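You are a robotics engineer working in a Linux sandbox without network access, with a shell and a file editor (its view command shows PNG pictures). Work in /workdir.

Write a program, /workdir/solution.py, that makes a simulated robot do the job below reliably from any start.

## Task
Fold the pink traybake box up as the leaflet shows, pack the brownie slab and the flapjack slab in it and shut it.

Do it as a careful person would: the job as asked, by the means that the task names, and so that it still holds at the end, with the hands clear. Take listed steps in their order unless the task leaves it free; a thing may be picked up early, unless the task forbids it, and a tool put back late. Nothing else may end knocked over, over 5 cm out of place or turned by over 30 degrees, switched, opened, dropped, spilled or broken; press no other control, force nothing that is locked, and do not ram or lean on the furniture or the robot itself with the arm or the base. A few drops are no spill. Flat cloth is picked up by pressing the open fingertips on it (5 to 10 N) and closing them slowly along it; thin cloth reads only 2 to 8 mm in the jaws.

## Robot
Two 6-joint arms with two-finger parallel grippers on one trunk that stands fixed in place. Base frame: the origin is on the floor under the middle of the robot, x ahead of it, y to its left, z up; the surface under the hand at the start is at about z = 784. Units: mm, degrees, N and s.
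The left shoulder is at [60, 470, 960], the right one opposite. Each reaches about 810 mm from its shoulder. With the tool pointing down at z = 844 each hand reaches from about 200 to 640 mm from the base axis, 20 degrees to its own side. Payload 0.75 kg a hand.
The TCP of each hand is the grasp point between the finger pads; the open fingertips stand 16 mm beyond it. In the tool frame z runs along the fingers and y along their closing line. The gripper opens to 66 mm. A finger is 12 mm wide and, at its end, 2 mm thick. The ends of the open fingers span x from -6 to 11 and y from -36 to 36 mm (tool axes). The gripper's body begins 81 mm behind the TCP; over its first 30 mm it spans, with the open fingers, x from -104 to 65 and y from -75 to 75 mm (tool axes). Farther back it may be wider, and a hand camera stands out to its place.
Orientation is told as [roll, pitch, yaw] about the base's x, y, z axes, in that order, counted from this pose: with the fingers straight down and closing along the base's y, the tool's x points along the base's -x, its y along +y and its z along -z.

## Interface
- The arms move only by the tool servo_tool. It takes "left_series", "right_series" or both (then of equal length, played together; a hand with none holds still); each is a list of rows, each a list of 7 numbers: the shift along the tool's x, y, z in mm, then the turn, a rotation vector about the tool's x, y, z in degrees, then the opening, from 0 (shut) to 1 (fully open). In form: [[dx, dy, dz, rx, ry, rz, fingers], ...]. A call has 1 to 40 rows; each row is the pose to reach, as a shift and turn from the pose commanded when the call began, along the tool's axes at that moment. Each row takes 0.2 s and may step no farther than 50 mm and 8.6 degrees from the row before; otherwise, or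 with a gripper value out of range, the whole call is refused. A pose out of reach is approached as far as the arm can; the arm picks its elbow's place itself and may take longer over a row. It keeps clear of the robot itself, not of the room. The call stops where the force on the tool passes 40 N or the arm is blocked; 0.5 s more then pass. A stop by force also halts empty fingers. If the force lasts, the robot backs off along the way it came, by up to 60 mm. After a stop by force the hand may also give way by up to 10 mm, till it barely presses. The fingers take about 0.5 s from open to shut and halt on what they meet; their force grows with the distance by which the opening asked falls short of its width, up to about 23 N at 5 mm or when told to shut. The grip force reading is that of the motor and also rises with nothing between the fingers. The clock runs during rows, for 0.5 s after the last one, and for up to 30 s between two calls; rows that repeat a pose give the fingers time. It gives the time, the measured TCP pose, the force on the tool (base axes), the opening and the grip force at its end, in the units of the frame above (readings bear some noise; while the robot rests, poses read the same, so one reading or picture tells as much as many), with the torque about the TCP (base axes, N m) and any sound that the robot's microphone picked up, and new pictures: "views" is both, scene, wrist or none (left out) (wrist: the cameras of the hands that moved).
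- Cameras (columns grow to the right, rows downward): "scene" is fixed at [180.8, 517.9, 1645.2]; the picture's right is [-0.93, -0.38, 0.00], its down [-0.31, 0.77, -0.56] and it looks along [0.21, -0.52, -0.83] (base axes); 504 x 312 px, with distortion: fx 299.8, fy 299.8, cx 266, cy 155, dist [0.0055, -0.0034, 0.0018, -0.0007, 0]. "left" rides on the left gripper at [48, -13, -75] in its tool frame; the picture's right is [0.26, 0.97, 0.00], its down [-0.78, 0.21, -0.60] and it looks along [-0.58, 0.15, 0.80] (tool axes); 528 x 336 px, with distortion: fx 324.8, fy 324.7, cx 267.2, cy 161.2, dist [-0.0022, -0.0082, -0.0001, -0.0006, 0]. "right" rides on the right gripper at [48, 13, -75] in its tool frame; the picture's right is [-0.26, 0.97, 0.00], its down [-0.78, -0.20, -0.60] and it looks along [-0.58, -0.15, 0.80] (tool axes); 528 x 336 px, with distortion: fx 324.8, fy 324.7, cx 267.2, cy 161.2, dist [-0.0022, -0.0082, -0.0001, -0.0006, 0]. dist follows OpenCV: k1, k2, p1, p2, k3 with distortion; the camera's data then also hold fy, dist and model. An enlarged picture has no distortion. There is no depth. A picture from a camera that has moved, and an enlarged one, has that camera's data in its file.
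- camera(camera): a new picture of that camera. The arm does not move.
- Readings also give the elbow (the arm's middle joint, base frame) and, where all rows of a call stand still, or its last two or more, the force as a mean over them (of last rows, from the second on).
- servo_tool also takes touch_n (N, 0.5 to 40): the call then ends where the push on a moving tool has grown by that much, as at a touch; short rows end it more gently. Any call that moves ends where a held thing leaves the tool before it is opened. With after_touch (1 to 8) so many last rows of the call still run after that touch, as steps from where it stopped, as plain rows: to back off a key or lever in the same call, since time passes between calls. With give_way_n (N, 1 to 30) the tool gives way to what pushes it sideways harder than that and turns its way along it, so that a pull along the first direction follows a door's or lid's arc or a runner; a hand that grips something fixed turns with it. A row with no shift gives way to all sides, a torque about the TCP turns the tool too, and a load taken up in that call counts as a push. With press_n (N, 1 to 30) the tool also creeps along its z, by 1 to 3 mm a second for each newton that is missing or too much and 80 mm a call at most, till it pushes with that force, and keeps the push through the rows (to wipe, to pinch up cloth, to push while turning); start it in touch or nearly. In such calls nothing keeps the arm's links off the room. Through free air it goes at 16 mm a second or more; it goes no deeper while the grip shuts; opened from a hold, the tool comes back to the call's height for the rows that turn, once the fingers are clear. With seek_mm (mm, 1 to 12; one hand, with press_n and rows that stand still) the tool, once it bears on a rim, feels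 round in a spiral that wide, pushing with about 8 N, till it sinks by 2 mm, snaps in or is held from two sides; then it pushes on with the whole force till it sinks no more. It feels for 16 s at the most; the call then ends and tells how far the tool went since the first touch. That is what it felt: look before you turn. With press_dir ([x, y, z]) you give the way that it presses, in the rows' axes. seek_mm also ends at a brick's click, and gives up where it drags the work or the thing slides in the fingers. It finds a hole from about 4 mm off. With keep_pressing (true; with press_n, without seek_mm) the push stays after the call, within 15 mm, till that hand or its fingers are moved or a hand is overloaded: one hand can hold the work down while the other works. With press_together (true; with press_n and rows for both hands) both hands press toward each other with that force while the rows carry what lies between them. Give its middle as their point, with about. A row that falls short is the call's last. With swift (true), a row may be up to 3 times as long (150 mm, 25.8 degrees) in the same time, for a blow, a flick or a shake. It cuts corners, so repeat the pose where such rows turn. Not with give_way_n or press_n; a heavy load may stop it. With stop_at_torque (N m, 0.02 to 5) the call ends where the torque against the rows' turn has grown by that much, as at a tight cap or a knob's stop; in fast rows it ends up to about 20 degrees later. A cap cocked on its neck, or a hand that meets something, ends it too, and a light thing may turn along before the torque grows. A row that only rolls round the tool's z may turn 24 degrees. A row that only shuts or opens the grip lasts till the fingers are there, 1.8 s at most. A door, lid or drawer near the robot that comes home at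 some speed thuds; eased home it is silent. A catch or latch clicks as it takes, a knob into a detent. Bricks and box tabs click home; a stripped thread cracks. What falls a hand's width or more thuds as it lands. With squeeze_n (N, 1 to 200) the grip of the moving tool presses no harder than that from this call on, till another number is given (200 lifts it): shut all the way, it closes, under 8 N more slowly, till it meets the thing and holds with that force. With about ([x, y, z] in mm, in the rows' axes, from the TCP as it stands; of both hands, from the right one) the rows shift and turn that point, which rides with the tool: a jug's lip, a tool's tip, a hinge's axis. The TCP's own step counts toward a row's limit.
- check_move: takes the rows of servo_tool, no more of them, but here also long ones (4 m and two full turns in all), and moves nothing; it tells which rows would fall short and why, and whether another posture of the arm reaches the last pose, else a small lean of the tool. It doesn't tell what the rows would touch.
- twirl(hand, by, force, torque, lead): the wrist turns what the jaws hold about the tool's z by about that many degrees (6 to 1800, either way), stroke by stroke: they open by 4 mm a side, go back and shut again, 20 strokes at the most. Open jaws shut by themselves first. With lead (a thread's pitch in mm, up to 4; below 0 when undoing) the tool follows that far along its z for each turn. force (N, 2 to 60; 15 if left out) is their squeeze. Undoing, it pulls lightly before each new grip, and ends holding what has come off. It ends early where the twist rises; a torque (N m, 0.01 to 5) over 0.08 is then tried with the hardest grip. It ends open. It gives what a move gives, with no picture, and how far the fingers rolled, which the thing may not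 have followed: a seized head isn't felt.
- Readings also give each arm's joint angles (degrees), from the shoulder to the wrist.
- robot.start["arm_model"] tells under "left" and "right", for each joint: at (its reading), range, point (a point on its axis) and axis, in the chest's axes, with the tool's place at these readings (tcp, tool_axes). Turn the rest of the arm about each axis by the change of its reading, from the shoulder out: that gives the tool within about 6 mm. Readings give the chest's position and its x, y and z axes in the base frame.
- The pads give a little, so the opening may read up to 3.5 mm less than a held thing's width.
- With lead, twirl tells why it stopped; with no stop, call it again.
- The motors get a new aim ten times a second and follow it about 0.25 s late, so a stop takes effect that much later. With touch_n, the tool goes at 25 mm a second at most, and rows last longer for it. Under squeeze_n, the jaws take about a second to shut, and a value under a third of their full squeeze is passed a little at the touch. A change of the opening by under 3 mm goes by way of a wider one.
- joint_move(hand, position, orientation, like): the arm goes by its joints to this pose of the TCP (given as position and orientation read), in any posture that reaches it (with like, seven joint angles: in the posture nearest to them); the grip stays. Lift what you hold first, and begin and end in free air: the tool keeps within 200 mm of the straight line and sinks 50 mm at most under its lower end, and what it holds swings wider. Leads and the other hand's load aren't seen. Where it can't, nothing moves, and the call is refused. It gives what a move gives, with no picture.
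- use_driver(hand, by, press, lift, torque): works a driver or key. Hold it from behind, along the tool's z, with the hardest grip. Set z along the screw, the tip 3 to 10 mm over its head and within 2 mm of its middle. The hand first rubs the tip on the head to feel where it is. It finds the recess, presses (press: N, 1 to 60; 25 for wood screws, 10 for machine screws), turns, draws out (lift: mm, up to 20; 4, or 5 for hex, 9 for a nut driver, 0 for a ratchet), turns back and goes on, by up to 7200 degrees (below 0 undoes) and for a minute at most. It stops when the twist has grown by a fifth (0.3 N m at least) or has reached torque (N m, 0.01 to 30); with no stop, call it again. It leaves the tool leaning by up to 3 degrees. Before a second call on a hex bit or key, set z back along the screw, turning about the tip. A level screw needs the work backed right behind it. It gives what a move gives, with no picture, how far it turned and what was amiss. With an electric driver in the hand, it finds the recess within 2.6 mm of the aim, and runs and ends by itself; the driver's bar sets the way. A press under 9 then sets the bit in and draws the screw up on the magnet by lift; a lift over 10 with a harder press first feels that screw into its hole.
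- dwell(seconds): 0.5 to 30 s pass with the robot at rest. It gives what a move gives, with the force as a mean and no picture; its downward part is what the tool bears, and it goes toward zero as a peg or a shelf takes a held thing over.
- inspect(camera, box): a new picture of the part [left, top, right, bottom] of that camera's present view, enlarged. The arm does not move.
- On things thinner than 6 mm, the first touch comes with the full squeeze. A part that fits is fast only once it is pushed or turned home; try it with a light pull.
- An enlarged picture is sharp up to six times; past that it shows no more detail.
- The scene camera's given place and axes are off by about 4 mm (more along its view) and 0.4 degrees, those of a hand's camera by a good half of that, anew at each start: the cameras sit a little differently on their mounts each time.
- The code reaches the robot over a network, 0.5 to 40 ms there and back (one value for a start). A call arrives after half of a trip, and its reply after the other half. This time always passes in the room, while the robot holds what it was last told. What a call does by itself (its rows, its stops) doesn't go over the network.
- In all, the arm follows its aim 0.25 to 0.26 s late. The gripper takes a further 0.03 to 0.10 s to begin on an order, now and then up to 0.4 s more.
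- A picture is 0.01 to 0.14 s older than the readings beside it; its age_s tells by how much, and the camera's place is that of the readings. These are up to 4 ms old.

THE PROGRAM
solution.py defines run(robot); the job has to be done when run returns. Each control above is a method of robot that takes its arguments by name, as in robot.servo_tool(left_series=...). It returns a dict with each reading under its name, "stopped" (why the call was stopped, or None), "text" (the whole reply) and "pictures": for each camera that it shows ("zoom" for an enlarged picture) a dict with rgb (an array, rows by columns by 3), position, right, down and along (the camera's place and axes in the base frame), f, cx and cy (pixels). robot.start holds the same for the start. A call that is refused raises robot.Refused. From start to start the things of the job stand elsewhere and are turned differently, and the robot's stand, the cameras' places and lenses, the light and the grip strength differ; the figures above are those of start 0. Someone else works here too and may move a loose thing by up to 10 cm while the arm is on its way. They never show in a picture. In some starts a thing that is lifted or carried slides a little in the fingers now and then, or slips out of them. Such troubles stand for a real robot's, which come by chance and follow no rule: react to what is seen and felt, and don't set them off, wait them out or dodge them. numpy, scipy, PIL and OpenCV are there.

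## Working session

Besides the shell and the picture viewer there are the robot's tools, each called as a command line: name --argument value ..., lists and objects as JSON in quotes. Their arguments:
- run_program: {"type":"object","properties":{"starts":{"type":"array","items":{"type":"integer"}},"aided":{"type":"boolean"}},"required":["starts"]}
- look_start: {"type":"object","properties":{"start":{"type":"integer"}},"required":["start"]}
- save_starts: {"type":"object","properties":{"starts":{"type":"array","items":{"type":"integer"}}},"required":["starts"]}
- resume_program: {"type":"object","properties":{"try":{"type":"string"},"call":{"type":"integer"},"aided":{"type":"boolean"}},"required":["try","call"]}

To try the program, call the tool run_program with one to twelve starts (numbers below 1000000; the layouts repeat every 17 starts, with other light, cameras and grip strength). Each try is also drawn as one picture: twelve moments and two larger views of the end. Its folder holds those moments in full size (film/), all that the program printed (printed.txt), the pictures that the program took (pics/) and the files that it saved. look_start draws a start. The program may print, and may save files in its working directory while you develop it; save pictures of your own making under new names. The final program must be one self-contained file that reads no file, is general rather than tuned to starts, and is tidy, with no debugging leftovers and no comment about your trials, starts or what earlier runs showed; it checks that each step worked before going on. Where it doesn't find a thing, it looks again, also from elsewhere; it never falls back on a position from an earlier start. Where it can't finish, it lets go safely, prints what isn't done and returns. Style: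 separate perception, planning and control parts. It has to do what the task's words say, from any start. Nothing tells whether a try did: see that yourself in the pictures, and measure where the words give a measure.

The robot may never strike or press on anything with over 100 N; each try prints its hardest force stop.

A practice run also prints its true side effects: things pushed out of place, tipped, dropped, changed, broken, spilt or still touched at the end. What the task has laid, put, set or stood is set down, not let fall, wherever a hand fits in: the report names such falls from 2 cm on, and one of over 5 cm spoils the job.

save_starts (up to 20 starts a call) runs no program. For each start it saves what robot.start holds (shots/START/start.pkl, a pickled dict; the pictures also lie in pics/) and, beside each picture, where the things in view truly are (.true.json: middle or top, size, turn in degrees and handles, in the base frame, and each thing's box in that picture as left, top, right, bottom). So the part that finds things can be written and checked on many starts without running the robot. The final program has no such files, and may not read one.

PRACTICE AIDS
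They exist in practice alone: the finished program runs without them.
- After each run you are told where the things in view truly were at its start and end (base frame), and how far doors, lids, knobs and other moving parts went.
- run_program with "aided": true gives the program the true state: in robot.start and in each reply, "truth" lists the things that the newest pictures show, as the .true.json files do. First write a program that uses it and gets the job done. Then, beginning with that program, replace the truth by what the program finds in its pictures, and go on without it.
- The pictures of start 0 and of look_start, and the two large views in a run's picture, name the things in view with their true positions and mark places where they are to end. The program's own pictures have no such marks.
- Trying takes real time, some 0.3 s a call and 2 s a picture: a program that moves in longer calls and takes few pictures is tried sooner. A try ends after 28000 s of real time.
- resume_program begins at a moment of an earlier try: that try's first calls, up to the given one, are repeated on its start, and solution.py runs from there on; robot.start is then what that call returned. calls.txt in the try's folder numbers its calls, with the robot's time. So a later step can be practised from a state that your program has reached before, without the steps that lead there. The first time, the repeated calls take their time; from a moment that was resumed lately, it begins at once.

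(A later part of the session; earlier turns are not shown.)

```bash
cd /workdir && cat src/c_planning.py
```

```text
# =============================================================================
# Planning
# =============================================================================

class Pose(namedtuple("Pose", "p R gap force", defaults=(OPEN, np.zeros(3)))):
    """Where the fingertips' midpoint is, the tool's axes, the opening, and the force that the hand is to exert."""

    def placed(self, frame):
        return Pose(frame.out(self.p), frame.R @ self.R, self.gap, frame.R @ self.force)

    def shifted(self, x=0.0, y=0.0, z=0.0):
        return self._replace(p=self.p + (x, y, z))

    def at_height(self, z):
        return self.shifted(z=z - self.p[2])

    def opened(self, gap):
        return self._replace(gap=gap)

    def pressing(self, newtons):
        return self._replace(force=-newtons * EZ)

    def toward(self, other, t):
        return Pose(self.p + t * (other.p - self.p), self.R @ turn(t * turn_of(self.R.T @ other.R)),
                    self.gap + t * (other.gap - self.gap), self.force + t * (other.force - self.force))


def facing(camera, lean_x=0.0, lean_y=0.0):
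    """Tool axes with the hand's camera at this bearing and the wrist leaning toward +x and +y by these angles."""
    return turn([-lean_y, lean_x, 0]) @ about_z(camera - 180) @ DOWN


def parked(hand):
    return Pose(vec(340, -430 * MIRROR[hand], TABLE_Z + 220), facing(180))


def within_reach(hand, pose, length=588):
    """A pose in the base frame, leaned toward the shoulder by as much as the arm's length needs."""
    R, axis = pose.R, unit(np.cross(pose.R[:, 2], pose.p - SHOULDER[hand]))
    for lean in range(1, 60):
        if np.linalg.norm(pose.p - (WRIST_TO_TCP + TIP[2]) * R[:, 2] - SHOULDER[hand]) < length:
            break
        R = turn(axis * lean) @ pose.R
    return pose._replace(R=R)


def ease(hand, pose):
    """The least margin, in mm or degrees, that a pose in the base frame leaves to the arm's limits and the stand."""
    tool = Frame(pose.p - pose.R @ TIP, pose.R)
    q = joints_for(hand, tool)
    palm = np.vstack([solid.points for solid in PALM]) @ pose.R.T + pose.p
    return min(595 - np.linalg.norm(tool.out(-WRIST_TO_TCP * EZ) - SHOULDER[hand]), q[4] - 12, 120 - q[4],
               135 - abs(q[3]), 160 - abs(q[5]), palm[:, 2].min() - TABLE_Z - 20,
               np.maximum(palm[:, 0] - STAND_FRONT, palm[:, 2] - STAND_TOP).min() - 10)


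def finger_at(point, R, side, gap=OPEN):
    """The pose with the tip of one finger at a point."""
    return Pose(point - side * gap / 2 * R[:, 1], R, gap)


def resting_on(point, R, gap=0.0):
    """The pose with the fingertips over a point and their lowest corner at its height."""
    corners = np.vstack(hand_corners(gap)[:2]) @ R.T
    return Pose(vec(*point) - corners[:, 2].min() * EZ, R, gap)


def against(name, angles, spot, R, gap, sides, push=0.0):
    """The pose in which the given fingers bear on the outside of a panel, their tips at or behind a spot of it."""
    frame = panel_frames(angles)[name]
    normal = frame.R[:, 2]
    pose = finger_at(frame.out([*spot, 0]), R, np.mean(sides), gap)
    ends = np.vstack([(FINGER.points[:4] + gap / 2 * EY) * (1, side, 1) for side in sides])
    pose = pose.shifted(*(-normal * frame.into(ends @ R.T + pose.p)[:, 2].max()))
    rim = frame.out(lifted(rim_points(PANELS[name].outline, 2.0), 0))
    back = np.arange(0, 40, 0.25)
    local = (rim - pose.p + back[:, None, None] * normal) @ R
    clear = np.min([finger_distance(local, gap, side) for side in sides], (0, 2)) >= 0
    return pose.shifted(*(-normal * back[np.argmax(clear)]))._replace(force=push * normal)


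def spot_on(name, along, out):
    """The point of a flat panel at a place along its crease and a distance out from it."""
    panel = PANELS[name]
    return (panel.hinge + panel.outward * out + np.abs(np.cross(panel.outward, EZ)) * along)[:2]


def above(pose, height):
    """The pose raised or lowered till the hand's lowest corner is at a height."""
    return pose.at_height(height - (np.vstack(hand_corners(pose.gap)) @ pose.R[2]).min())


def clear_height(angles, y_from, y_to):
    """How high a hand has to be to pass over the box, and the slabs, between two places."""
    corners = box_corners(angles)
    near = np.abs(corners[:, 1] - (y_from + y_to) / 2) < abs(y_to - y_from) / 2 + 110
    return corners[near, 2].max(initial=40) + 24


def vantage(y, height=150):
    """From here a hand's camera looks across the box."""
    return Pose(vec(-100, y, height), facing(180, 4))


def viewpoints(model, blank, count, used):
    """Poses, as unlike each other and the used joint angles as may be, from which a hand sees corners of the blank."""
    hand, poses = model.hand, []
    corners = blank.out([(sx * x, y, 0) for sx in (1, -1) for x, y in ((85, -140), (95, 140), (75, 270))])
    for camera, lean_x, lean_y in product(range(0, 360, 45), (-22, 0, 25), (-5, 20, 45)):
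        R = facing(camera, lean_x, -MIRROR[hand] * lean_y)
        for corner, distance in product(corners, (200, 270)):
            pose = Pose(corner - R @ model.mount.out(distance * EZ), R)
            solid = np.vstack(hand_corners(OPEN)) @ R.T + pose.p
            in_free_air = solid[:, 2].min() > TABLE_Z + 75 and solid[:, 0].max() < 540 and pose.p[1] < 450
            off_the_robot = (np.linalg.norm((solid - SHOULDER[hand])[:, :2], axis=1).min() > 160
                             and MIRROR[hand] * (parked(OTHER[hand]).p[1] - pose.p[1]) > 240)
            if in_free_air and off_the_robot and ease(hand, pose) > 12:
                poses.append(pose)
    scale = vec(20, 20, 25, 45, 25, 70)
    joints = np.array([model.readings_for(pose) for pose in poses]).reshape(-1, 6) / scale
    taken, chosen = [q / scale for q in used], []
    for _ in range(min(count, len(poses))):
        chosen.append(np.argmax(np.linalg.norm(joints[:, None] - taken, axis=2).min(1)))
        taken.append(joints[chosen[-1]])
    return [poses[i] for i in sorted(chosen, key=lambda i: joints[i, 5])]


# ---- holding and moving the box ---------------------------------------------

HOLD_BASE = resting_on((0, -50, CARD), facing(-90, -4, -42))
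HOLD_FRONT_WALL = {side: resting_on((-55 * sx, -130, CARD), facing(180, 0, -40)) for side, sx in SIDES.items()}
HOLD_TRAY = resting_on((0, 27, CARD), facing(135, 0, 8))
HOLD_BACK_WALL = resting_on((0, 104, CARD), facing(135, 0, 20))
HOLD_LID = resting_on((0, 147, CARD), facing(180, -8, -23))
WALL_GRIP = Pose(vec(-4, -73, 34), facing(180, -20), 0.0)


def glide(start, goal, count):
    """Level frames that lead from one to another."""
    return [Frame(start.p + t * (goal.p - start.p), about_z(start.yaw + t * wrap(goal.yaw - start.yaw)))
            for t in np.linspace(0, 1, count)]


def drag_path(hand, spot, frames):
    """Poses in the base frame that keep the shut fingertips on a spot of the box as it is dragged."""
    R = facing(135, 0, 8) if hand == "left" else facing(200, -15, -30)
    points = [frame.out((*spot, CARD)) for frame in frames]
    return [resting_on(point, within_reach(hand, Pose(point, R), 575).R) for point in points]


def off_place(frame, goal):
    """How far the box is from where the hands work best; up to 1 is good."""
    return np.abs(np.r_[(frame.p - goal.p)[:2] / (10, 14), wrap(frame.yaw - goal.yaw) / 4]).max()


def work_place(y_range, front, slabs):
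    """The place nearest to the right arm at which the box, reaching `front` mm that way, keeps clear of the slabs."""
    x = 397
    corners = np.vstack([slab.out(SLAB_CORNERS) for slab in slabs] + [np.zeros((0, 3))])
    in_the_way = np.abs(corners[:, 0] - x) < 105
    return Frame.on_table(x, np.clip(corners[in_the_way, 1].max(initial=-1e3) + front + 8, *y_range), 0)


# ---- folding ----------------------------------------------------------------

# Where a panel's free edge is taken: along its crease and out from it, and the bearing of the hand's camera.
EDGES = {"near side": (0, 59.2, 90), "far side": (0, 59.2, 90), "inner wall": (-12, 55.6, 180), "lid": (0, 143.1, 180),
         "near wing": (224, 51.3, 90), "far wing": (224, 51.3, 90), "flap": (0, 49.6, 180)}
Stroke = namedtuple("Stroke", "entry path back")


class Pinch:
    """Lifts a flat panel: one fingertip stands just inside the crease, the other grips the free edge, the hand rolls."""

    START_ROLL = -2.5  # sets the outer fingertip a card's thickness lower than the inner one

    def __init__(self, name):
        along, width, camera = EDGES[name]
        self.outward = PANELS[name].outward
        self.upright = facing(camera)
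        self.inner_side = -np.sign(self.upright[:, 1] @ self.outward)
        self.foot = vec(*spot_on(name, along, (width - OPEN) / 2), CARD)
        self.end_roll = 32 if name == "inner wall" else 27

    def pose(self, roll=START_ROLL, gap=OPEN):
        R = turn(np.cross(self.outward, EZ) * roll) @ self.upright
        return finger_at(self.foot + self.outward * (OPEN - gap) / 2, R, self.inner_side, gap)

    def closing(self):
        """A slow roll takes the load off the outer fingertip, so that it slides up to the edge before it lifts."""
        return [self.pose(roll).opened(35) for roll in np.r_[[self.START_ROLL] * 3, np.linspace(self.START_ROLL, 0, 10)]]

    def rolling(self, gap):
        return [self.pose(roll, gap).opened(35) for roll in np.linspace(2, self.end_roll, 10)]


def blend(*stages, step=10.0):
    """Sets of crease angles that lead through the given ones in small steps."""
    out = [stages[0]]
    for goal in stages[1:]:
        start = out[-1]
        count = int(np.ceil(max(abs(goal[name] - start[name]) for name in goal) / step))
        out += [{**start, **{name: start[name] + (goal[name] - start[name]) * i / count for name in goal}}
                for i in range(1, count + 1)]
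    return out


def scoop(name, angles, stages, leans, push, free_at, aside=0.0):
    """One finger slips under a raised free edge, carries the panel through stages of crease angles and comes back."""
    along, width, camera = EDGES[name]
    outward = PANELS[name].outward
    axes = [facing(camera, *lean) for lean in np.linspace(*leans, len(stages))]
    side = np.sign(axes[0][:, 1] @ outward)
    slopes = [slope(name, stage) for stage in stages]
    path = [against(name, stage, spot_on(name, along + aside, width - 11), R, OPEN, [side], force)
            for stage, R, force in zip(stages, axes, np.broadcast_to(push, len(stages)))]
    first = np.clip(np.searchsorted(slopes, slope(name, angles) + 4), 1, len(path) - 3)
    edge = panel_frames(angles)[name].out([*spot_on(name, along + aside, width), 0])
    low = vec(edge[0], edge[1], max(2.5, 0.42 * edge[2], edge[2] - 14))
    return Stroke([finger_at(low + outward * reach, axes[first - 1], side) for reach in (11, -4)], path[first:],
                  path[np.searchsorted(slopes, free_at):][::-1])


def side_fold(name, angles, to):
    sx = PANELS[name].outward[0]
    stages = blend({name: 12}, {name: 132}, {name: to})
    push = np.interp([stage[name] for stage in stages], (132, 145), (4, 12))
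    return scoop(name, angles, stages, [(20 * sx, 10 + 4 * sx)] * 2, push, 70, aside=54)


def side_nudge(name):
    """One finger sets a side wall upright that the folding of its ears has tipped outward."""
    path = [against(name, {name: angle}, spot_on(name, 0, 46), facing(90, 0, 10), 50.0, [PANELS[name].outward[0]], push)
            for angle, push in ((66, 0), (84, 1), (94, 2))]
    return Stroke(path[:1], path[1:], path[:1])


def ear_nudge(name):
    """The shut fingertips set a back ear square again, so that the back wall can rise behind it."""
    wall, sx = PANELS[name].parent, np.sign(PANELS[name].outline[0, 0])
    path = [against(name, {wall: 90, name: angle}, spot_on(name, 104 * sx, 44), facing(180, 0, 32), 0.0, [1, -1], push)
            for angle, push in ((50, 0), (80, 0.5), (99, 1))]
    return Stroke(path[:1], path[1:], path[:1])


def ear_fold(name, angles, to):
    """One finger's inner face turns an ear in. It bears low on the ear, so that the side wall doesn't tip instead."""
    wall = PANELS[name].parent
    sx, sy = np.sign(PANELS[name].outline[0])
    start = min(angles[name], 75)
    stages = blend({wall: angles[wall], name: start - 14}, {name: max(start + 8, 10), wall: 85}, {name: to, wall: 89}, step=12)
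    camera = 180 - 90 * sx * sy
    side = np.sign(facing(camera)[0, 1] * sx)
    path = []
    for stage in stages:
        R = facing(camera + sx * sy * np.interp(stage[name], (0, 40, 140), (0, 40, 96)), 6 * sx, 9)
        path.append(against(name, stage, spot_on(name, 99 * sx, 46), R, 56.0, [side], 1.5 * (stage[name] > start)))
    return Stroke(path[:1], path[1:], [pose for pose, stage in zip(path, stages) if stage[name] > 60][::-1])


def front_raise(angles):
    stages = blend(*(dict(zip(FRONT, stage)) for stage in ((0, 0, 12), (24, 9, 24), (88, 12, 24))), step=8)
    entry, path, back = scoop("inner wall", angles, stages, ((-3, -26), (-14, -50)), 2.0, 85)
    return Stroke(entry, path, back + [back[-1].shifted(y=-35, z=-8)])


def front_roll(angles):
    """One finger turns the inner wall over and down; the other comes down outside the front wall and keeps it upright."""
    def spot(wall, fold):
        frame = panel_frames(dict(zip(FRONT, (wall, fold / 2, fold / 2))))["inner wall"]
        return frame.out([*spot_on("inner wall", -8, 42), 0]), frame.R[:, 2]

    folded = angles["wall top"] + angles["inner wall"]
    path = [finger_at(spot(*stage)[0], facing(180, -10, -36), 1, 50.0 if folded < 40 else OPEN)
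            for stage in np.linspace((angles["front wall"], folded), (82, max(folded, 34)), 4)]
    for fold, wall, lean in ((52, 87, 36), (70, 88, 34), (90, 88, 28), (110, 88, 18), (130, 89, 8), (148, 90, -1)):
        tip, inward = spot(wall, np.clip(folded, fold, 148))
        R = facing(180, np.interp(fold, (70, 148), (-10, -20)), -lean)
        path.append(finger_at(tip, R, 1, min((tip[1] + 77.9 + 40 * cos(wall)) / cos(lean), OPEN)).pressing(-3 * inward[2]))
    return [path[0].shifted(*(-25 * spot(angles["front wall"], folded)[1]))] + path


def wall_squeeze(lean, gap=0.0):
    return Pose(vec(-8, -71, 25), facing(180, -20, -lean), gap)


def wing_fold(name, angles, to):
    sx = PANELS[name].outward[0]
    return scoop(name, angles, blend({name: 10}, {name: to}), ((20 * sx, 4), (32 * sx, 17)), 4.0, 75, aside=10)


def flap_fold(name, angles, to):
    return scoop(name, angles, blend({name: 10}, {name: to}), [(0, 26)] * 2, 4.0, 45)


def flap_lift(angles):
    """The jaws hold the standing flap and lift the lid by it."""
    path = []
    for stage in blend(angles, dict(zip(BACK, (30, 16, 50))), step=6):
        spot = panel_frames(stage)["flap"].out([*spot_on("flap", 0, 24), CARD / 2])
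        path.append(Pose(spot, facing(180, 0, 90 - slope("flap", stage)), 0.0))
    return path


def back_raise(angles):
    stages = blend(*(dict(zip(BACK, stage)) for stage in ((0, 8), (18, 24), (88, 26))), step=7)
    entry, path, back = scoop("lid", angles, stages, [(-4, 48)] * 2, 1.3, 62)
    return Stroke([entry[0].shifted(y=36), entry[1].shifted(y=-4)], path, back + [back[-1].shifted(y=80, z=10)])


# ---- packing ----------------------------------------------------------------

BERTH = {"brownie": Frame(vec(-27.5, 3, CARD), np.eye(3)), "flapjack": Frame(vec(26.5, 3, CARD), np.eye(3))}
Carry = namedtuple("Carry", "margin frames grip")


def slab_carry(slab, place, leans=(18, 24, 30), rolls=(0, -4, 4)):
    """The easiest way to carry a slab level: its margin, the frames that it goes through, and the hand's pose in them."""
    ways = []
    for flip in (0, 180):
        frames = glide(slab.times(Frame(np.zeros(3), about_z(flip))), place, 12)
        for camera, lean, roll in product((90, -90), leans, rolls):
            grip = resting_on((0, 2, 5), facing(camera, roll, -lean), SLAB[0])
            margin = min(ease("right", grip.shifted(z=z).placed(frame)) for frame in frames for z in (10, 60))
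            merit = min(margin, 12) - abs(lean) / 30 - abs(roll) / 2 - abs(wrap(place.yaw - frames[0].yaw)) / 180
            ways.append((merit + 2 * (camera * lean > 0), Carry(margin, frames, grip)))
    return max(ways, key=lambda way: way[0])[1]


def slab_fetch(slab, box, others):
    """The way to bring a slab that is hard to reach to a nearer place, clear of the box and the other slabs."""
    places = [Frame.on_table(*(slab.p + about_z(way)[:, 0] * length)[:2], slab.yaw)
              for way, length in product(range(0, 360, 15), (35, 70))]

    def cost(place):
        rim = place.out(lifted(rim_points(SLAB_CORNERS[:, :2], 10), 0))
        crowded = [np.abs(box.into(rim)[:, :2]) < 112] + [np.abs(other.into(rim)[:, :2]) < (43, 65) for other in others]
        return np.linalg.norm(place.p[:2] - (440, -170)) + 1000 * np.all(crowded, 2).any()

    return slab_carry(slab, min(places, key=cost), (-48, -36, -24, 0, 24, 36, 48), (0, -5, 5, -10, 10))


def sighting(grip):
    """The pose over a slab from which the hand's camera has it in view."""
    ray = grip.R @ (-0.2, 0, 1)
    return grip.opened(OPEN).shifted(z=26).shifted(*(55 * ray / ray[2]))


def slab_way(start, place, box):
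    """Frames that lift a slab and take it to above a place: just over the other slab, and over the walls near the box."""
    frames = glide(start, place, 12)
    heights = [80 if np.abs(box.into(frame.p)[:2]).max() < 160 else 28 for frame in frames]
    return [Frame(vec(*frame.p[:2], TABLE_Z + max(heights[i:i + 2])), frame.R) for i, frame in enumerate(frames)]


def in_tray(box, slab):
    return bool(np.abs(box.into(slab.p)[:2]).max() < 70)


def in_berth(name, slab):
    """Whether a slab, given in the box's frame, lies in its half of the tray, clear of where wings and flap come down."""
    corners = slab.out(SLAB_CORNERS) * (np.sign(BERTH[name].p[0]), 1, 1)
    return bool(np.all((corners[:, :2] > (-3, -59)) & (corners[:, :2] < (70, 70))))


# ---- shutting ---------------------------------------------------------------

def lid_hold(lid, back=90.0, brace=0.0):
    """The upper finger bears on the lid; once that is well over, the lower one stands behind the back wall."""
    frame = panel_frames({"back wall": back, "lid": lid})["lid"]
    tip = frame.out([*spot_on("lid", 0, 59), 0])
    lean = min(np.interp(back + lid, (50, 110, 150), (65, 52, 36)), np.degrees(np.arccos(np.clip((79 - tip[1]) / OPEN, 0, 1))))
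    return finger_at(tip, facing(180, -4, lean), -1)._replace(
        force=np.interp(back + lid, (55, 110), (0, 3.6)) * frame.R[:, 2] - brace * EY)


def front_brace(push=0.0):
    return Pose(vec(0, -79.5, 50), facing(180, -6, -55), 0.0, push * EY)


def flap_tuck(lid, flap, push):
    """The shut fingertips bear on the flap, pushing toward the lid's crease so that the flap turns and not the lid."""
    angles = {"back wall": 90, "lid": lid, "flap": flap}
    pose = against("flap", angles, spot_on("flap", 0, 29), front_brace().R, 0.0, [1, -1])
    return pose._replace(force=push * unit(panel_frames(angles)["lid"].out(PANELS["lid"].hinge) - pose.p))
```

```bash
cd /workdir && cat src/d_control.py
```

```text
# =============================================================================
# Control
# =============================================================================

class Trouble(Exception):
    """A try at a step didn't work."""


class Failure(Exception):
    """A step didn't work in any of its tries."""


def tool_frame(reading, hand):
    roll, pitch, yaw = reading[f"{hand}_orientation"]
    return Frame(vec(*reading[f"{hand}_position"]), about_z(yaw) @ about_y(pitch) @ turn(roll * EX) @ DOWN)


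def roll_pitch_yaw(R):
    M = R @ DOWN
    return bearing(vec(M[2, 2], np.hypot(M[0, 0], M[1, 0]), M[0, 0]), vec(M[2, 1], -M[2, 0], M[1, 0])).tolist()


class Arm:
    """Turns wanted poses into commands that allow for the soft joints' sag, friction and give."""

    FRICTION = vec(0.11, 0.0, 0.42, 0.19, 0.2, 0.24)  # degrees by which a moving joint trails
    LOADED_FRICTION = vec(0, 0.78, 0, 0, 0, 0)  # and more of that for each degree of sag
    GIVE = vec(0.75, 0.216, 0.252, 0.73, 1.0, 5.0)  # degrees per N m
    SAG = np.array([[0, 0, 0, 0], [1, 0.45, 0.15, 0], [0, 0.5, 0.05, 0], [0, 0, 0.48, -0.07], [0, 0, 0.35, -0.04],
                    [0, 0, 0, -0.15]])

    def __init__(self, hand, reading):
        self.hand, self.model = hand, ArmModel(hand)
        self.read(reading)
        self.restart(self.width)

    def read(self, reading):
        joints = np.delete(reading[f"{self.hand}_joint angles"], 2)
        from_tool = joints_for(self.hand, tool_frame(reading, self.hand))
        self.joints = (joints + from_tool) / 2 if np.abs(joints - from_tool).max() < 0.5 else joints
        self.width = reading[f"{self.hand}_grip_width"]

    def restart(self, gap, commanded=None):
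        """Carries on from where the arm is. After a stop the commanded frame isn't known exactly."""
        self.exact = commanded is not None
        self.commanded = commanded or chain(self.hand, self.joints - self.sag(chain(self.hand, self.joints))).tool
        self.aim, self.trim, self.way = self.joints, np.zeros(6), np.zeros(6)
        self.pose = Pose(*self.tips, min(gap, OPEN))

    def sag(self, links):
        return np.sum(gravity_levers(links) * self.SAG, 1)

    @property
    def tips(self):
        return self.model.tips(self.joints)

    def command(self, pose, moving=True):
        """The tool frame to ask for next, so that the hand gets to a pose."""
        aim = self.model.readings_for(pose)
        links = chain(self.hand, aim)
        torque = np.cross(links.axes, (pose.p - links.points) / 1000) @ pose.force
        sag, give = self.sag(links), self.GIVE * torque
        aim = aim + give
        self.way = np.clip(self.way + (aim - self.aim) / 0.05, -1, 1) * moving
        self.aim, self.pose = aim, pose
        return chain(self.hand, aim - sag + (self.FRICTION + self.LOADED_FRICTION * np.abs(sag - give)) * self.way + self.trim).tool


class Rig:
    """Moves both arms along paths of true poses in the base frame."""

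    MAX_ROWS, MAX_SHIFT, MAX_TURN = 40, 48.0, 8.3

    def __init__(self, robot):
        self.robot, self.reply, self.carrying, self.clicks = robot, robot.start, False, 0
        self.arms = {hand: Arm(hand, robot.start) for hand in HANDS}

    def call(self, control, **arguments):
        try:
            self.reply = getattr(self.robot, control)(**arguments)
        except self.robot.Refused as refusal:
            self._break_off(str(refusal))
        self.clicks += str(self.reply.get("heard", "")).count("click")
        for arm in self.arms.values():
            arm.read(self.reply)

    def _break_off(self, reason):
        for arm in self.arms.values():
            arm.restart(arm.pose.gap if self.carrying else arm.width)
        raise Trouble(reason)

    def move(self, left=None, right=None, step=30.0, spin=6.5, **options):
        """Runs the hands through their poses together, by `step` mm and `spin` degrees a row at most."""
        paths = {hand: [self.arms[hand].pose] + path for hand, path in zip(HANDS, (left, right)) if path}
        poses = {hand: [] for hand in paths}
        for i in range(1, max(map(len, paths.values()))):
            legs = {hand: (path[min(i, len(path)) - 1], path[min(i, len(path) - 1)]) for hand, path in paths.items()}
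            count = int(np.ceil(max(max(np.linalg.norm(b.p - a.p) / step, np.linalg.norm(turn_of(a.R.T @ b.R)) / spin,
                                        np.linalg.norm(b.force - a.force) / 7, abs(b.gap - a.gap) / 34, 1)
                                    for a, b in legs.values())))
            for hand, (a, b) in legs.items():
                poses[hand] += [a.toward(b, k / count) for k in range(1, count + 1)]
        for hand, path in poses.items():
            if not all(reachable(self.arms[hand].model, pose) for pose in path):
                raise Trouble(f"the {hand} hand can't reach that far")
        commands = {}
        for hand, path in poses.items():
            arm = self.arms[hand]
            commands[hand] = [Pose(*arm.command(pose), pose.gap) for pose in path + path[-1:]]
            commands[hand].append(Pose(*arm.command(path[-1], moving=False), path[-1].gap))
        self._send(commands, options)

    def _within_limits(self, commands):
        """Splits the steps that are longer than a row may be."""
        out = {hand: [Pose(*self.arms[hand].commanded, path[0].gap)] for hand, path in commands.items()}
        for row in zip(*commands.values()):
            legs = [(path[-1], goal) for path, goal in zip(out.values(), row)]
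            count = int(np.ceil(max(max(np.linalg.norm(b.p - a.p) / self.MAX_SHIFT,
                                        np.linalg.norm(turn_of(a.R.T @ b.R)) / self.MAX_TURN, 1) for a, b in legs)))
            for path, (a, b) in zip(out.values(), legs):
                path += [a.toward(b, k / count) for k in range(1, count + 1)]
        return {hand: path[1:] for hand, path in out.items()}

    def _send(self, commands, options):
        while any(commands.values()):
            commands, series = self._within_limits(commands), {}
            for hand, path in commands.items():
                start = self.arms[hand].commanded
                series[hand] = np.array([[*start.into(pose.p), *turn_of(start.R.T @ pose.R),
                                          np.clip(pose.gap / OPEN, 0, 1)] for pose in path[:self.MAX_ROWS]])
            small_turn = np.all([np.linalg.norm(rows[:, 3:6], axis=1) < 45 for rows in series.values()], 0)
            count = len(small_turn) if small_turn.all() else int(np.argmin(small_turn))
            self.call("servo_tool", **{f"{hand}_series": rows[:count].tolist() for hand, rows in series.items()}, **options)
            stop = self.reply["stopped"] or ("a pose was out of reach" if "out of reach" in self.reply["text"] else "")
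            if "left the tool" in stop and not self.carrying:
                commands = self._after_stop(commands, int(re.search(r"\d+", stop).group()))
            elif stop:
                self._break_off(stop)
            else:
                for hand, path in commands.items():
                    self.arms[hand].commanded = Frame(*path[count - 1][:2])
                    del path[:count]

    def _after_stop(self, commands, row):
        """What both hands still have to do when a panel, leaving a finger, has stopped a call and slackened them."""
        rest = {hand: path[row:] or path[-1:] for hand, path in commands.items()}
        count = max(map(len, rest.values()))
        for hand, arm in self.arms.items():
            rest.setdefault(hand, [Pose(*arm.commanded, arm.pose.gap)] * count)
            goal = arm.pose, arm.aim
            arm.restart(arm.width)
            arm.pose, arm.aim = goal
        return rest

    def swing(self, **goals):
        """Takes hands through free air to far poses, turning each joint evenly."""
        for hand in goals:
            if not self.arms[hand].exact:
                self.jump(hand, self.arms[hand].pose)
            self.arms[hand].trim = np.zeros(6)
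        goals = {hand: within_reach(hand, goal) for hand, goal in goals.items()}
        ends = {hand: (self.arms[hand].model.readings_for(self.arms[hand].pose),
                       self.arms[hand].model.readings_for(goal)) for hand, goal in goals.items()}
        count = int(max(np.abs((b - a) / (4, 4, 6, 7, 7, 7)).max() for a, b in ends.values())) + 1
        paths = {}
        for hand, (a, b) in ends.items():
            start, goal = self.arms[hand].pose, goals[hand]
            paths[hand] = [within_reach(hand, Pose(start.p + t * (goal.p - start.p), self.arms[hand].model.tips(a + t * (b - a)).R, goal.gap))
                           for t in np.arange(1, count + 1) / count]
        self.move(**paths, step=42, spin=8)

    def jump(self, hand, pose):
        """A joint move through free air, after which the commanded pose is known exactly."""
        arm = self.arms[hand]
        tool = arm.command(pose.opened(arm.pose.gap), moving=False)
        self.call("joint_move", hand=hand, position=tool.p.tolist(), orientation=roll_pitch_yaw(tool.R),
                  like=np.insert(joints_for(hand, tool), 2, 0).tolist())
        arm.restart(arm.pose.gap, tool)

    def settle(self, *hands):
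        """Takes out what the hands, in free air, still miss their poses by."""
        for hand in hands:
            arm = self.arms[hand]
            miss = arm.aim - arm.joints
            arm.trim, arm.aim = arm.trim + miss, arm.joints
        self.move(**{hand: [self.arms[hand].pose] for hand in hands})

    def grasp(self, hand, gap, squeeze):
        """Closes the jaws, at rest and with little force, and waits till they stand still."""
        arm = self.arms[hand]
        self.move(**{hand: [arm.pose.opened(gap)] * 3}, squeeze_n=squeeze)
        for _ in range(6):
            before = arm.width
            self.wait(0.6)
            if abs(arm.width - before) < 0.3:
                break

    def release(self, hand, by):
        """Opens the jaws, at rest, by so much more than what they hold; only then is their full force allowed again."""
        arm = self.arms[hand]
        arm.pose, self.carrying = arm.pose.opened(min(arm.width + by, OPEN)), False
        for options in ({}, {"squeeze_n": 200}):
            self._send({hand: [Pose(*arm.commanded, arm.pose.gap)]}, options)

    def wait(self, seconds):
        self.call("dwell", seconds=seconds)


class Eyes:
    """Takes pictures, each with its camera's true frame as far as that is known."""

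    def __init__(self, rig):
        self.rig = rig
        self.cameras = {name: Camera(data, given_frame(data)) for name, data in rig.robot.start["pictures"].items()}
        self.given_scene_frame = self.cameras["scene"].frame

    def scene(self, points):
        """The scene camera's picture, enlarged as far as it still shows the given points."""
        camera = self.cameras["scene"]
        pixels = np.clip(camera.project(points), 0, camera.size)
        size = camera.size * np.clip(((np.ptp(pixels, axis=0) + 16) / camera.size).max(), 0.17, 0.98)
        corner = np.clip((pixels.min(0) + pixels.max(0) - size) / 2, 0, camera.size - size)
        reply = self.rig.robot.inspect(camera="scene", box=[int(value) for value in (*corner, *(corner + size))])
        return Picture(reply["pictures"]["zoom"], camera.frame, (1.5, 0.05))

    def hand(self, hand, doubt=(1.2, 0.25)):
        arm = self.rig.arms[hand]
        return Picture(self.rig.robot.camera(camera=hand)["pictures"][hand], arm.model.camera(arm.joints), doubt)

    def all_showing(self, box):
        corners = box.frame.out(box_corners(box.angles))
        pictures = [self.scene(corners)]
        for hand, arm in self.rig.arms.items():
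            camera = self.cameras[hand]
            camera.frame = arm.model.camera(arm.joints)
            pixels = camera.project(visible_rims(box, camera).points)
            free = camera.size * (1, 1 if arm.width > 20 else 0.4)
            if np.all((pixels > 0) & (pixels < free), 1).sum() > 25:
                pictures.append(self.hand(hand))
        return pictures
```

```bash
cd /workdir && sed -n 1,300p src/e_job.py
```

```text
class Worker:
    """Looks at the box, and moves the hands about it in its frame."""

    HOLD = 18.0  # force with which a hand holds the box down

    def __init__(self, robot):
        self.rig = Rig(robot)
        self.eyes = Eyes(self.rig)
        self.frame, self.angles = Frame.on_table(0, 0, 0), dict.fromkeys(CREASES, 0.0)
        self.found, self.fixed = False, {}

    def ensure(self, goal, done, act, enough=None, tries=3):
        """Acts till a goal is reached. After the last try, `enough` tells whether the job can go on all the same."""
        for attempt in range(tries):
            if done():
                return
            try:
                act(attempt)
            except Trouble as trouble:
                print(f"Trouble while trying to {goal}: {trouble}")
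                self.back_off()
                if self.found:
                    self.look_again([name for name in CREASES if name in goal or abs(self.angles[name]) > 5])
        if not (enough or done)():
            raise Failure(f"couldn't {goal}")

    # ---- looking ----

    def sees(self, *changed):
        """Tries to find where the box is now, and how far the creases that have been worked on are folded."""
        box = Box(self.frame, self.angles)
        result = follow(box, self.eyes.all_showing(box), [name for name in changed if name not in self.fixed])
        if result:
            self.frame, self.angles = result.box.frame, {**result.box.angles, **self.fixed}
        return bool(result)

    def look(self, *changed):
        if not self.sees(*changed):
            raise Trouble("the box doesn't look as it should")

    def look_again(self, changed):
        for y in (40, 150, -50):
            self.hover("left", vantage(y, 250))
            if self.sees(*changed):
                return
        raise Failure("lost sight of the box")

    def look_around(self, find):
        """What `find` makes of the scene camera's picture or, failing that, of pictures taken from elsewhere."""
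        table = table_grid(100.0)[1:-1, 1:-1].reshape(-1, 3)
        found = find(self.eyes.scene(table))
        for x, y in product((300, 440), (-170, -40, -300, 90)):
            if found:
                break
            self.make_way("right", self.frame.into((x, y, 0))[1])
            self.hover("right", Pose(vec(x, y, TABLE_Z + 230), facing(180, 14)).placed(self.frame.inverse()))
            found = find(self.eyes.hand("right")) or find(self.eyes.scene(table))
        return found

    # ---- moving ----

    def pose(self, hand):
        return self.rig.arms[hand].pose.placed(self.frame.inverse())

    def move(self, hand, *path, **options):
        self.rig.move(**{hand: [pose.placed(self.frame) for pose in path]}, **options)

    def move_both(self, left, right, **options):
        self.rig.move(*[[pose.placed(self.frame) for pose in path] for path in (left, right)], **options)

    def rise(self, hand, y_to=None):
        """Takes a hand straight up, high enough to pass over the box."""
        if self.rig.arms[hand].width > self.pose(hand).gap + 3:
            self.rig.release(hand, 20)
        pose = self.pose(hand).pressing(0)
        clear = above(pose, clear_height(self.angles, pose.p[1], pose.p[1] if y_to is None else y_to))
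        if clear.p[2] > pose.p[2] + 3:
            clear = within_reach(hand, clear.placed(self.frame)).placed(self.frame.inverse())
            self.move(hand, pose, pose.toward(clear, 0.1), clear)

    def hover(self, hand, pose):
        """Takes a hand over the box to a pose, or to right above it if it is low."""
        self.rise(hand, pose.p[1])
        clear = above(pose, clear_height(self.angles, self.pose(hand).p[1], pose.p[1]))
        self.rig.swing(**{hand: pose.at_height(max(pose.p[2], clear.p[2])).placed(self.frame)})

    def approach(self, hand, pose):
        """Hovers over a pose, and makes sure that the box is still where it was."""
        self.hover(hand, pose)
        before = self.frame
        self.look()
        if off_place(self.frame, before) > 1.5:
            raise Trouble("the box has been moved")

    def make_way(self, hand, y):
        """Takes the other hand aside if it is near where this one is to go."""
        if (self.pose(OTHER[hand]).p[1] - y) * MIRROR[hand] < 150:
            self.hover(OTHER[hand], vantage(y + 170 * MIRROR[hand]))

    def park(self, *hands):
        for hand in hands:
            if np.linalg.norm(self.rig.arms[hand].pose.p - parked(hand).p) > 30:
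                self.hover(hand, parked(hand).placed(self.frame.inverse()))

    def back_off(self):
        """Lets go, draws both hands back along their fingers and parks them."""
        for hand, step in product(HANDS, (self.draw_back, self.park)):
            try:
                step(hand)
            except Trouble as trouble:
                print(f"Trouble while taking the {hand} hand away: {trouble}")

    def draw_back(self, hand):
        if self.pose(hand).p[2] < 200:
            self.rig.release(hand, 12)
            pose = self.rig.arms[hand].pose.pressing(0).shifted(z=4)
            self.rig.move(**{hand: [pose, within_reach(hand, pose.shifted(*(-50 * pose.R[:, 2])))]})

    def holds(self, hand, pose):
        now = self.pose(hand)
        return now.force[2] < -3 and np.linalg.norm(now.p - pose.p) < 15

    def hold(self, hand, pose, force=HOLD):
        """Holds the box down with shut fingertips."""
        if not self.holds(hand, pose):
            self.make_way(hand, pose.p[1])
            self.approach(hand, pose.opened(OPEN))
            shut = self.pose(hand).opened(0)
            self.move(hand, shut, shut, shut, pose.shifted(z=14), pose.shifted(z=5), pose, pose.pressing(force))

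    def grip_wall(self):
        """The right hand holds the box by its locked front wall."""
        if not self.holds("right", WALL_GRIP):
            self.make_way("right", WALL_GRIP.p[1] + 40)
            self.approach("right", WALL_GRIP.opened(30))
            self.move("right", WALL_GRIP.opened(30).at_height(70), WALL_GRIP.opened(30))
            self.move("right", WALL_GRIP, WALL_GRIP, WALL_GRIP.pressing(5))
            if not 5 < self.rig.arms["right"].width < 14:
                raise Trouble("the front wall isn't in the jaws")

    def stroke(self, hand, stroke, seconds):
        """Folds a panel, holds it so for the crease to set, and lets it come back."""
        self.hover(hand, stroke.entry[0])
        if len(stroke.entry) > 1:
            self.move(hand, stroke.entry[0].shifted(z=22), stroke.entry[0].shifted(z=10))
            self.rig.settle(hand)
            self.move(hand, *stroke.entry, *stroke.path[:2], step=4)
            self.move(hand, *stroke.path[2:], step=15)
        else:
            self.move(hand, *stroke.entry, *stroke.path, step=15)
        self.rig.wait(seconds)
        self.move(hand, *stroke.back)


class Job(Worker):
    """The steps of the job, each with its check."""

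    DRAG = 12.0  # force with which fingertips bear on the box to drag it
    GENTLE = 3.5  # squeeze that holds a slab without denting it

    def __init__(self, robot):
        super().__init__(robot)
        self.views, self.blanks, self.slabs = [], [], {}
        self.place = None

    @property
    def locked(self):
        return "inner wall" in self.fixed

    # ---- finding the blank, and calibrating on it ----

    def survey(self):
        for hand in HANDS:
            self.rig.jump(hand, parked(hand))
        self.ensure("calibrate the arms", lambda: self.agreeing_views() >= 5, self.study_blank)
        picture = self.eyes.scene(table_grid(100.0)[1:-1, 1:6].reshape(-1, 3))
        self.slabs = {name: slab for name in SLABS if (slab := find_slab(picture, name))}

    def square_up(self):
        self.bring_to(work_place((185, 215), 201, self.slabs.values()))
        self.ensure("calibrate the arms", lambda: self.agreeing_views() >= 11, self.study_blank)

    def agreeing_views(self):
        return min(sum(view.hand == hand for view in self.views) for hand in HANDS)

    def find_blank(self):
        blank = self.look_around(lambda picture: find_blank([picture]))
        if not blank:
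            raise Failure("couldn't find the flat box")
        self.frame, self.found = blank.frame, True
        return Box(self.frame, dict.fromkeys(CREASES, 0.0))

    def study_blank(self, _):
        """Both hands view the blank from several sides. That calibrates the arms, and then the scene camera."""
        self.park(*HANDS)
        blank, views = self.find_blank(), list(self.views)
        for hand, arm in self.rig.arms.items():
            self.park(OTHER[hand])
            used = [arm.joints] + [view.joints for view in views if view.hand == hand]
            for pose in viewpoints(arm.model, blank.frame, 8, used):
                with suppress(Trouble):
                    self.rig.swing(**{hand: pose})
                    views.append(View(hand, arm.joints, self.eyes.hand(hand, (10, 3)), len(self.blanks)))
        self.park(*HANDS)
        if off_place(self.find_blank().frame, blank.frame) > 0.4:
            raise Trouble("the box has been moved")
        models = {hand: arm.model for hand, arm in self.rig.arms.items()}
        models, self.blanks, self.views = calibrate(views, self.blanks + [blank], models)
        for hand, arm in self.rig.arms.items():
            arm.model = models[hand]
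            arm.restart(arm.pose.gap)
        self.frame = self.blanks[-1].frame
        picture = self.eyes.scene(self.frame.out(box_corners({})))
        picture.frame, picture.doubt = self.eyes.given_scene_frame, (6, 0.4)
        if locate_camera(picture, self.blanks[-1], 36) is not None:
            self.eyes.cameras["scene"].frame = picture.frame

    # ---- moving the box to where both hands reach it ----

    def bring_to(self, place, slack=1.0):
        self.place = place
        self.ensure("bring the box within reach", lambda: off_place(self.frame, place) < slack, self.drag,
                    enough=lambda: off_place(self.frame, place) < 3, tries=3)

    def keep_in_place(self):
        self.bring_to(self.place, 2.2)

    def drag(self, _):
        if self.locked and ease("right", WALL_GRIP.placed(self.frame)) > 3:
            self.grip_wall()
            paths = {"right": [self.pose("right").placed(frame) for frame in glide(self.frame, self.place, 6)]}
        else:
            spots = {"left": (0, 170), "right": (0, -120)}
            if self.angles["front wall"] > 15 or drag_path("right", spots["right"], [self.frame])[0].R[2, 2] > -cos(56):
                spots = {"left": (0, 170 if self.locked else 20)}
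                self.park("right")
            for hand, spot in spots.items():
                self.hold(hand, drag_path(hand, spot, [self.frame])[0].placed(self.frame.inverse()), self.DRAG)
            frames = glide(self.frame, self.place, 6)
            paths = {hand: [pose.pressing(self.DRAG) for pose in drag_path(hand, self.pose(hand).p[:2], frames)] for hand in spots}
        for hand, path in paths.items():
            pull = TABLE_FRICTION * -path[0].force[2] * units(path[-1].p - path[0].p)
            paths[hand] = [pose._replace(force=pose.force + pull) for pose in path] + path[-1:]
        self.rig.move(**paths, step=12, spin=3)
        self.frame = self.place
        self.look()

    # ---- folding ----

    def pinch(self, name, attempt):
        """Starts the crease of a flat panel, so that its edge stays off the table."""
        plan, press = Pinch(name), (22, 19, 24)[attempt]
        down = plan.pose()
        self.keep_in_place()
        self.park("right")
        self.approach("left", down)
        self.move("left", down.shifted(z=18), down.shifted(z=10))
        self.rig.settle("left")
        self.move("left", down.shifted(z=3), down, *[down.pressing(press * t) for t in (0.5, 0.7, 0.85, 1)], step=5)
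        self.move("left", *[pose.pressing(press) for pose in plan.closing()], squeeze_n=9)
        self.move("left", *[pose.pressing(press) for pose in plan.rolling(self.rig.arms["left"].width)])
        self.rig.wait(3)
        loose = self.pose("left").opened(min(self.rig.arms["left"].width + 6, OPEN))
        self.move("left", loose.pressing(press - 6), loose.pressing(0))
        self.move("left", *[loose.pressing(0).shifted(z=z) for z in (4, 16)], down.shifted(z=70), squeeze_n=200)
        self.angles[name] = 11.0
        self.look(name)

    def start_crease(self, name):
        self.ensure(f"lift the {name} off the table", lambda: slope(name, self.angles) > 4.5,
                    lambda attempt: self.pinch(name, attempt), enough=lambda: True)

    def fold(self, name, plan, hold, to, seconds, good):
        """Folds a panel so far beyond its place that it springs back to there."""
        def act(attempt):
            if name in EDGES:
                self.start_crease(name)
            self.keep_in_place()
            self.hold("right", hold)
            self.stroke("left", plan(name, self.angles, to + 4 * attempt), seconds + 4 * attempt)
            self.angles[name] = rest_angle(to - 6)
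            self.check_crease(name)

        self.ensure(f"fold the {name}", lambda: self.angles[name] > good, act, enough=lambda: self.angles[name] > good - 12)

    def check_crease(self, name):
        if name in EDGES:
            ears = [ear for ear in CREASES if PANELS[ear].parent == name]
            self.angles.update(dict.fromkeys(ears, -17.0))  # overfolding a side bends its ears back
            self.rise("left")
            self.look(name, *ears)
        else:
            self.hover("left", vantage(0.7 * PANELS[name].hinge[1] + 20))
            self.look(PANELS[name].parent, name)

    def start_creases(self):
        for name in ("near side", "far side", "inner wall"):
            self.start_crease(name)
```

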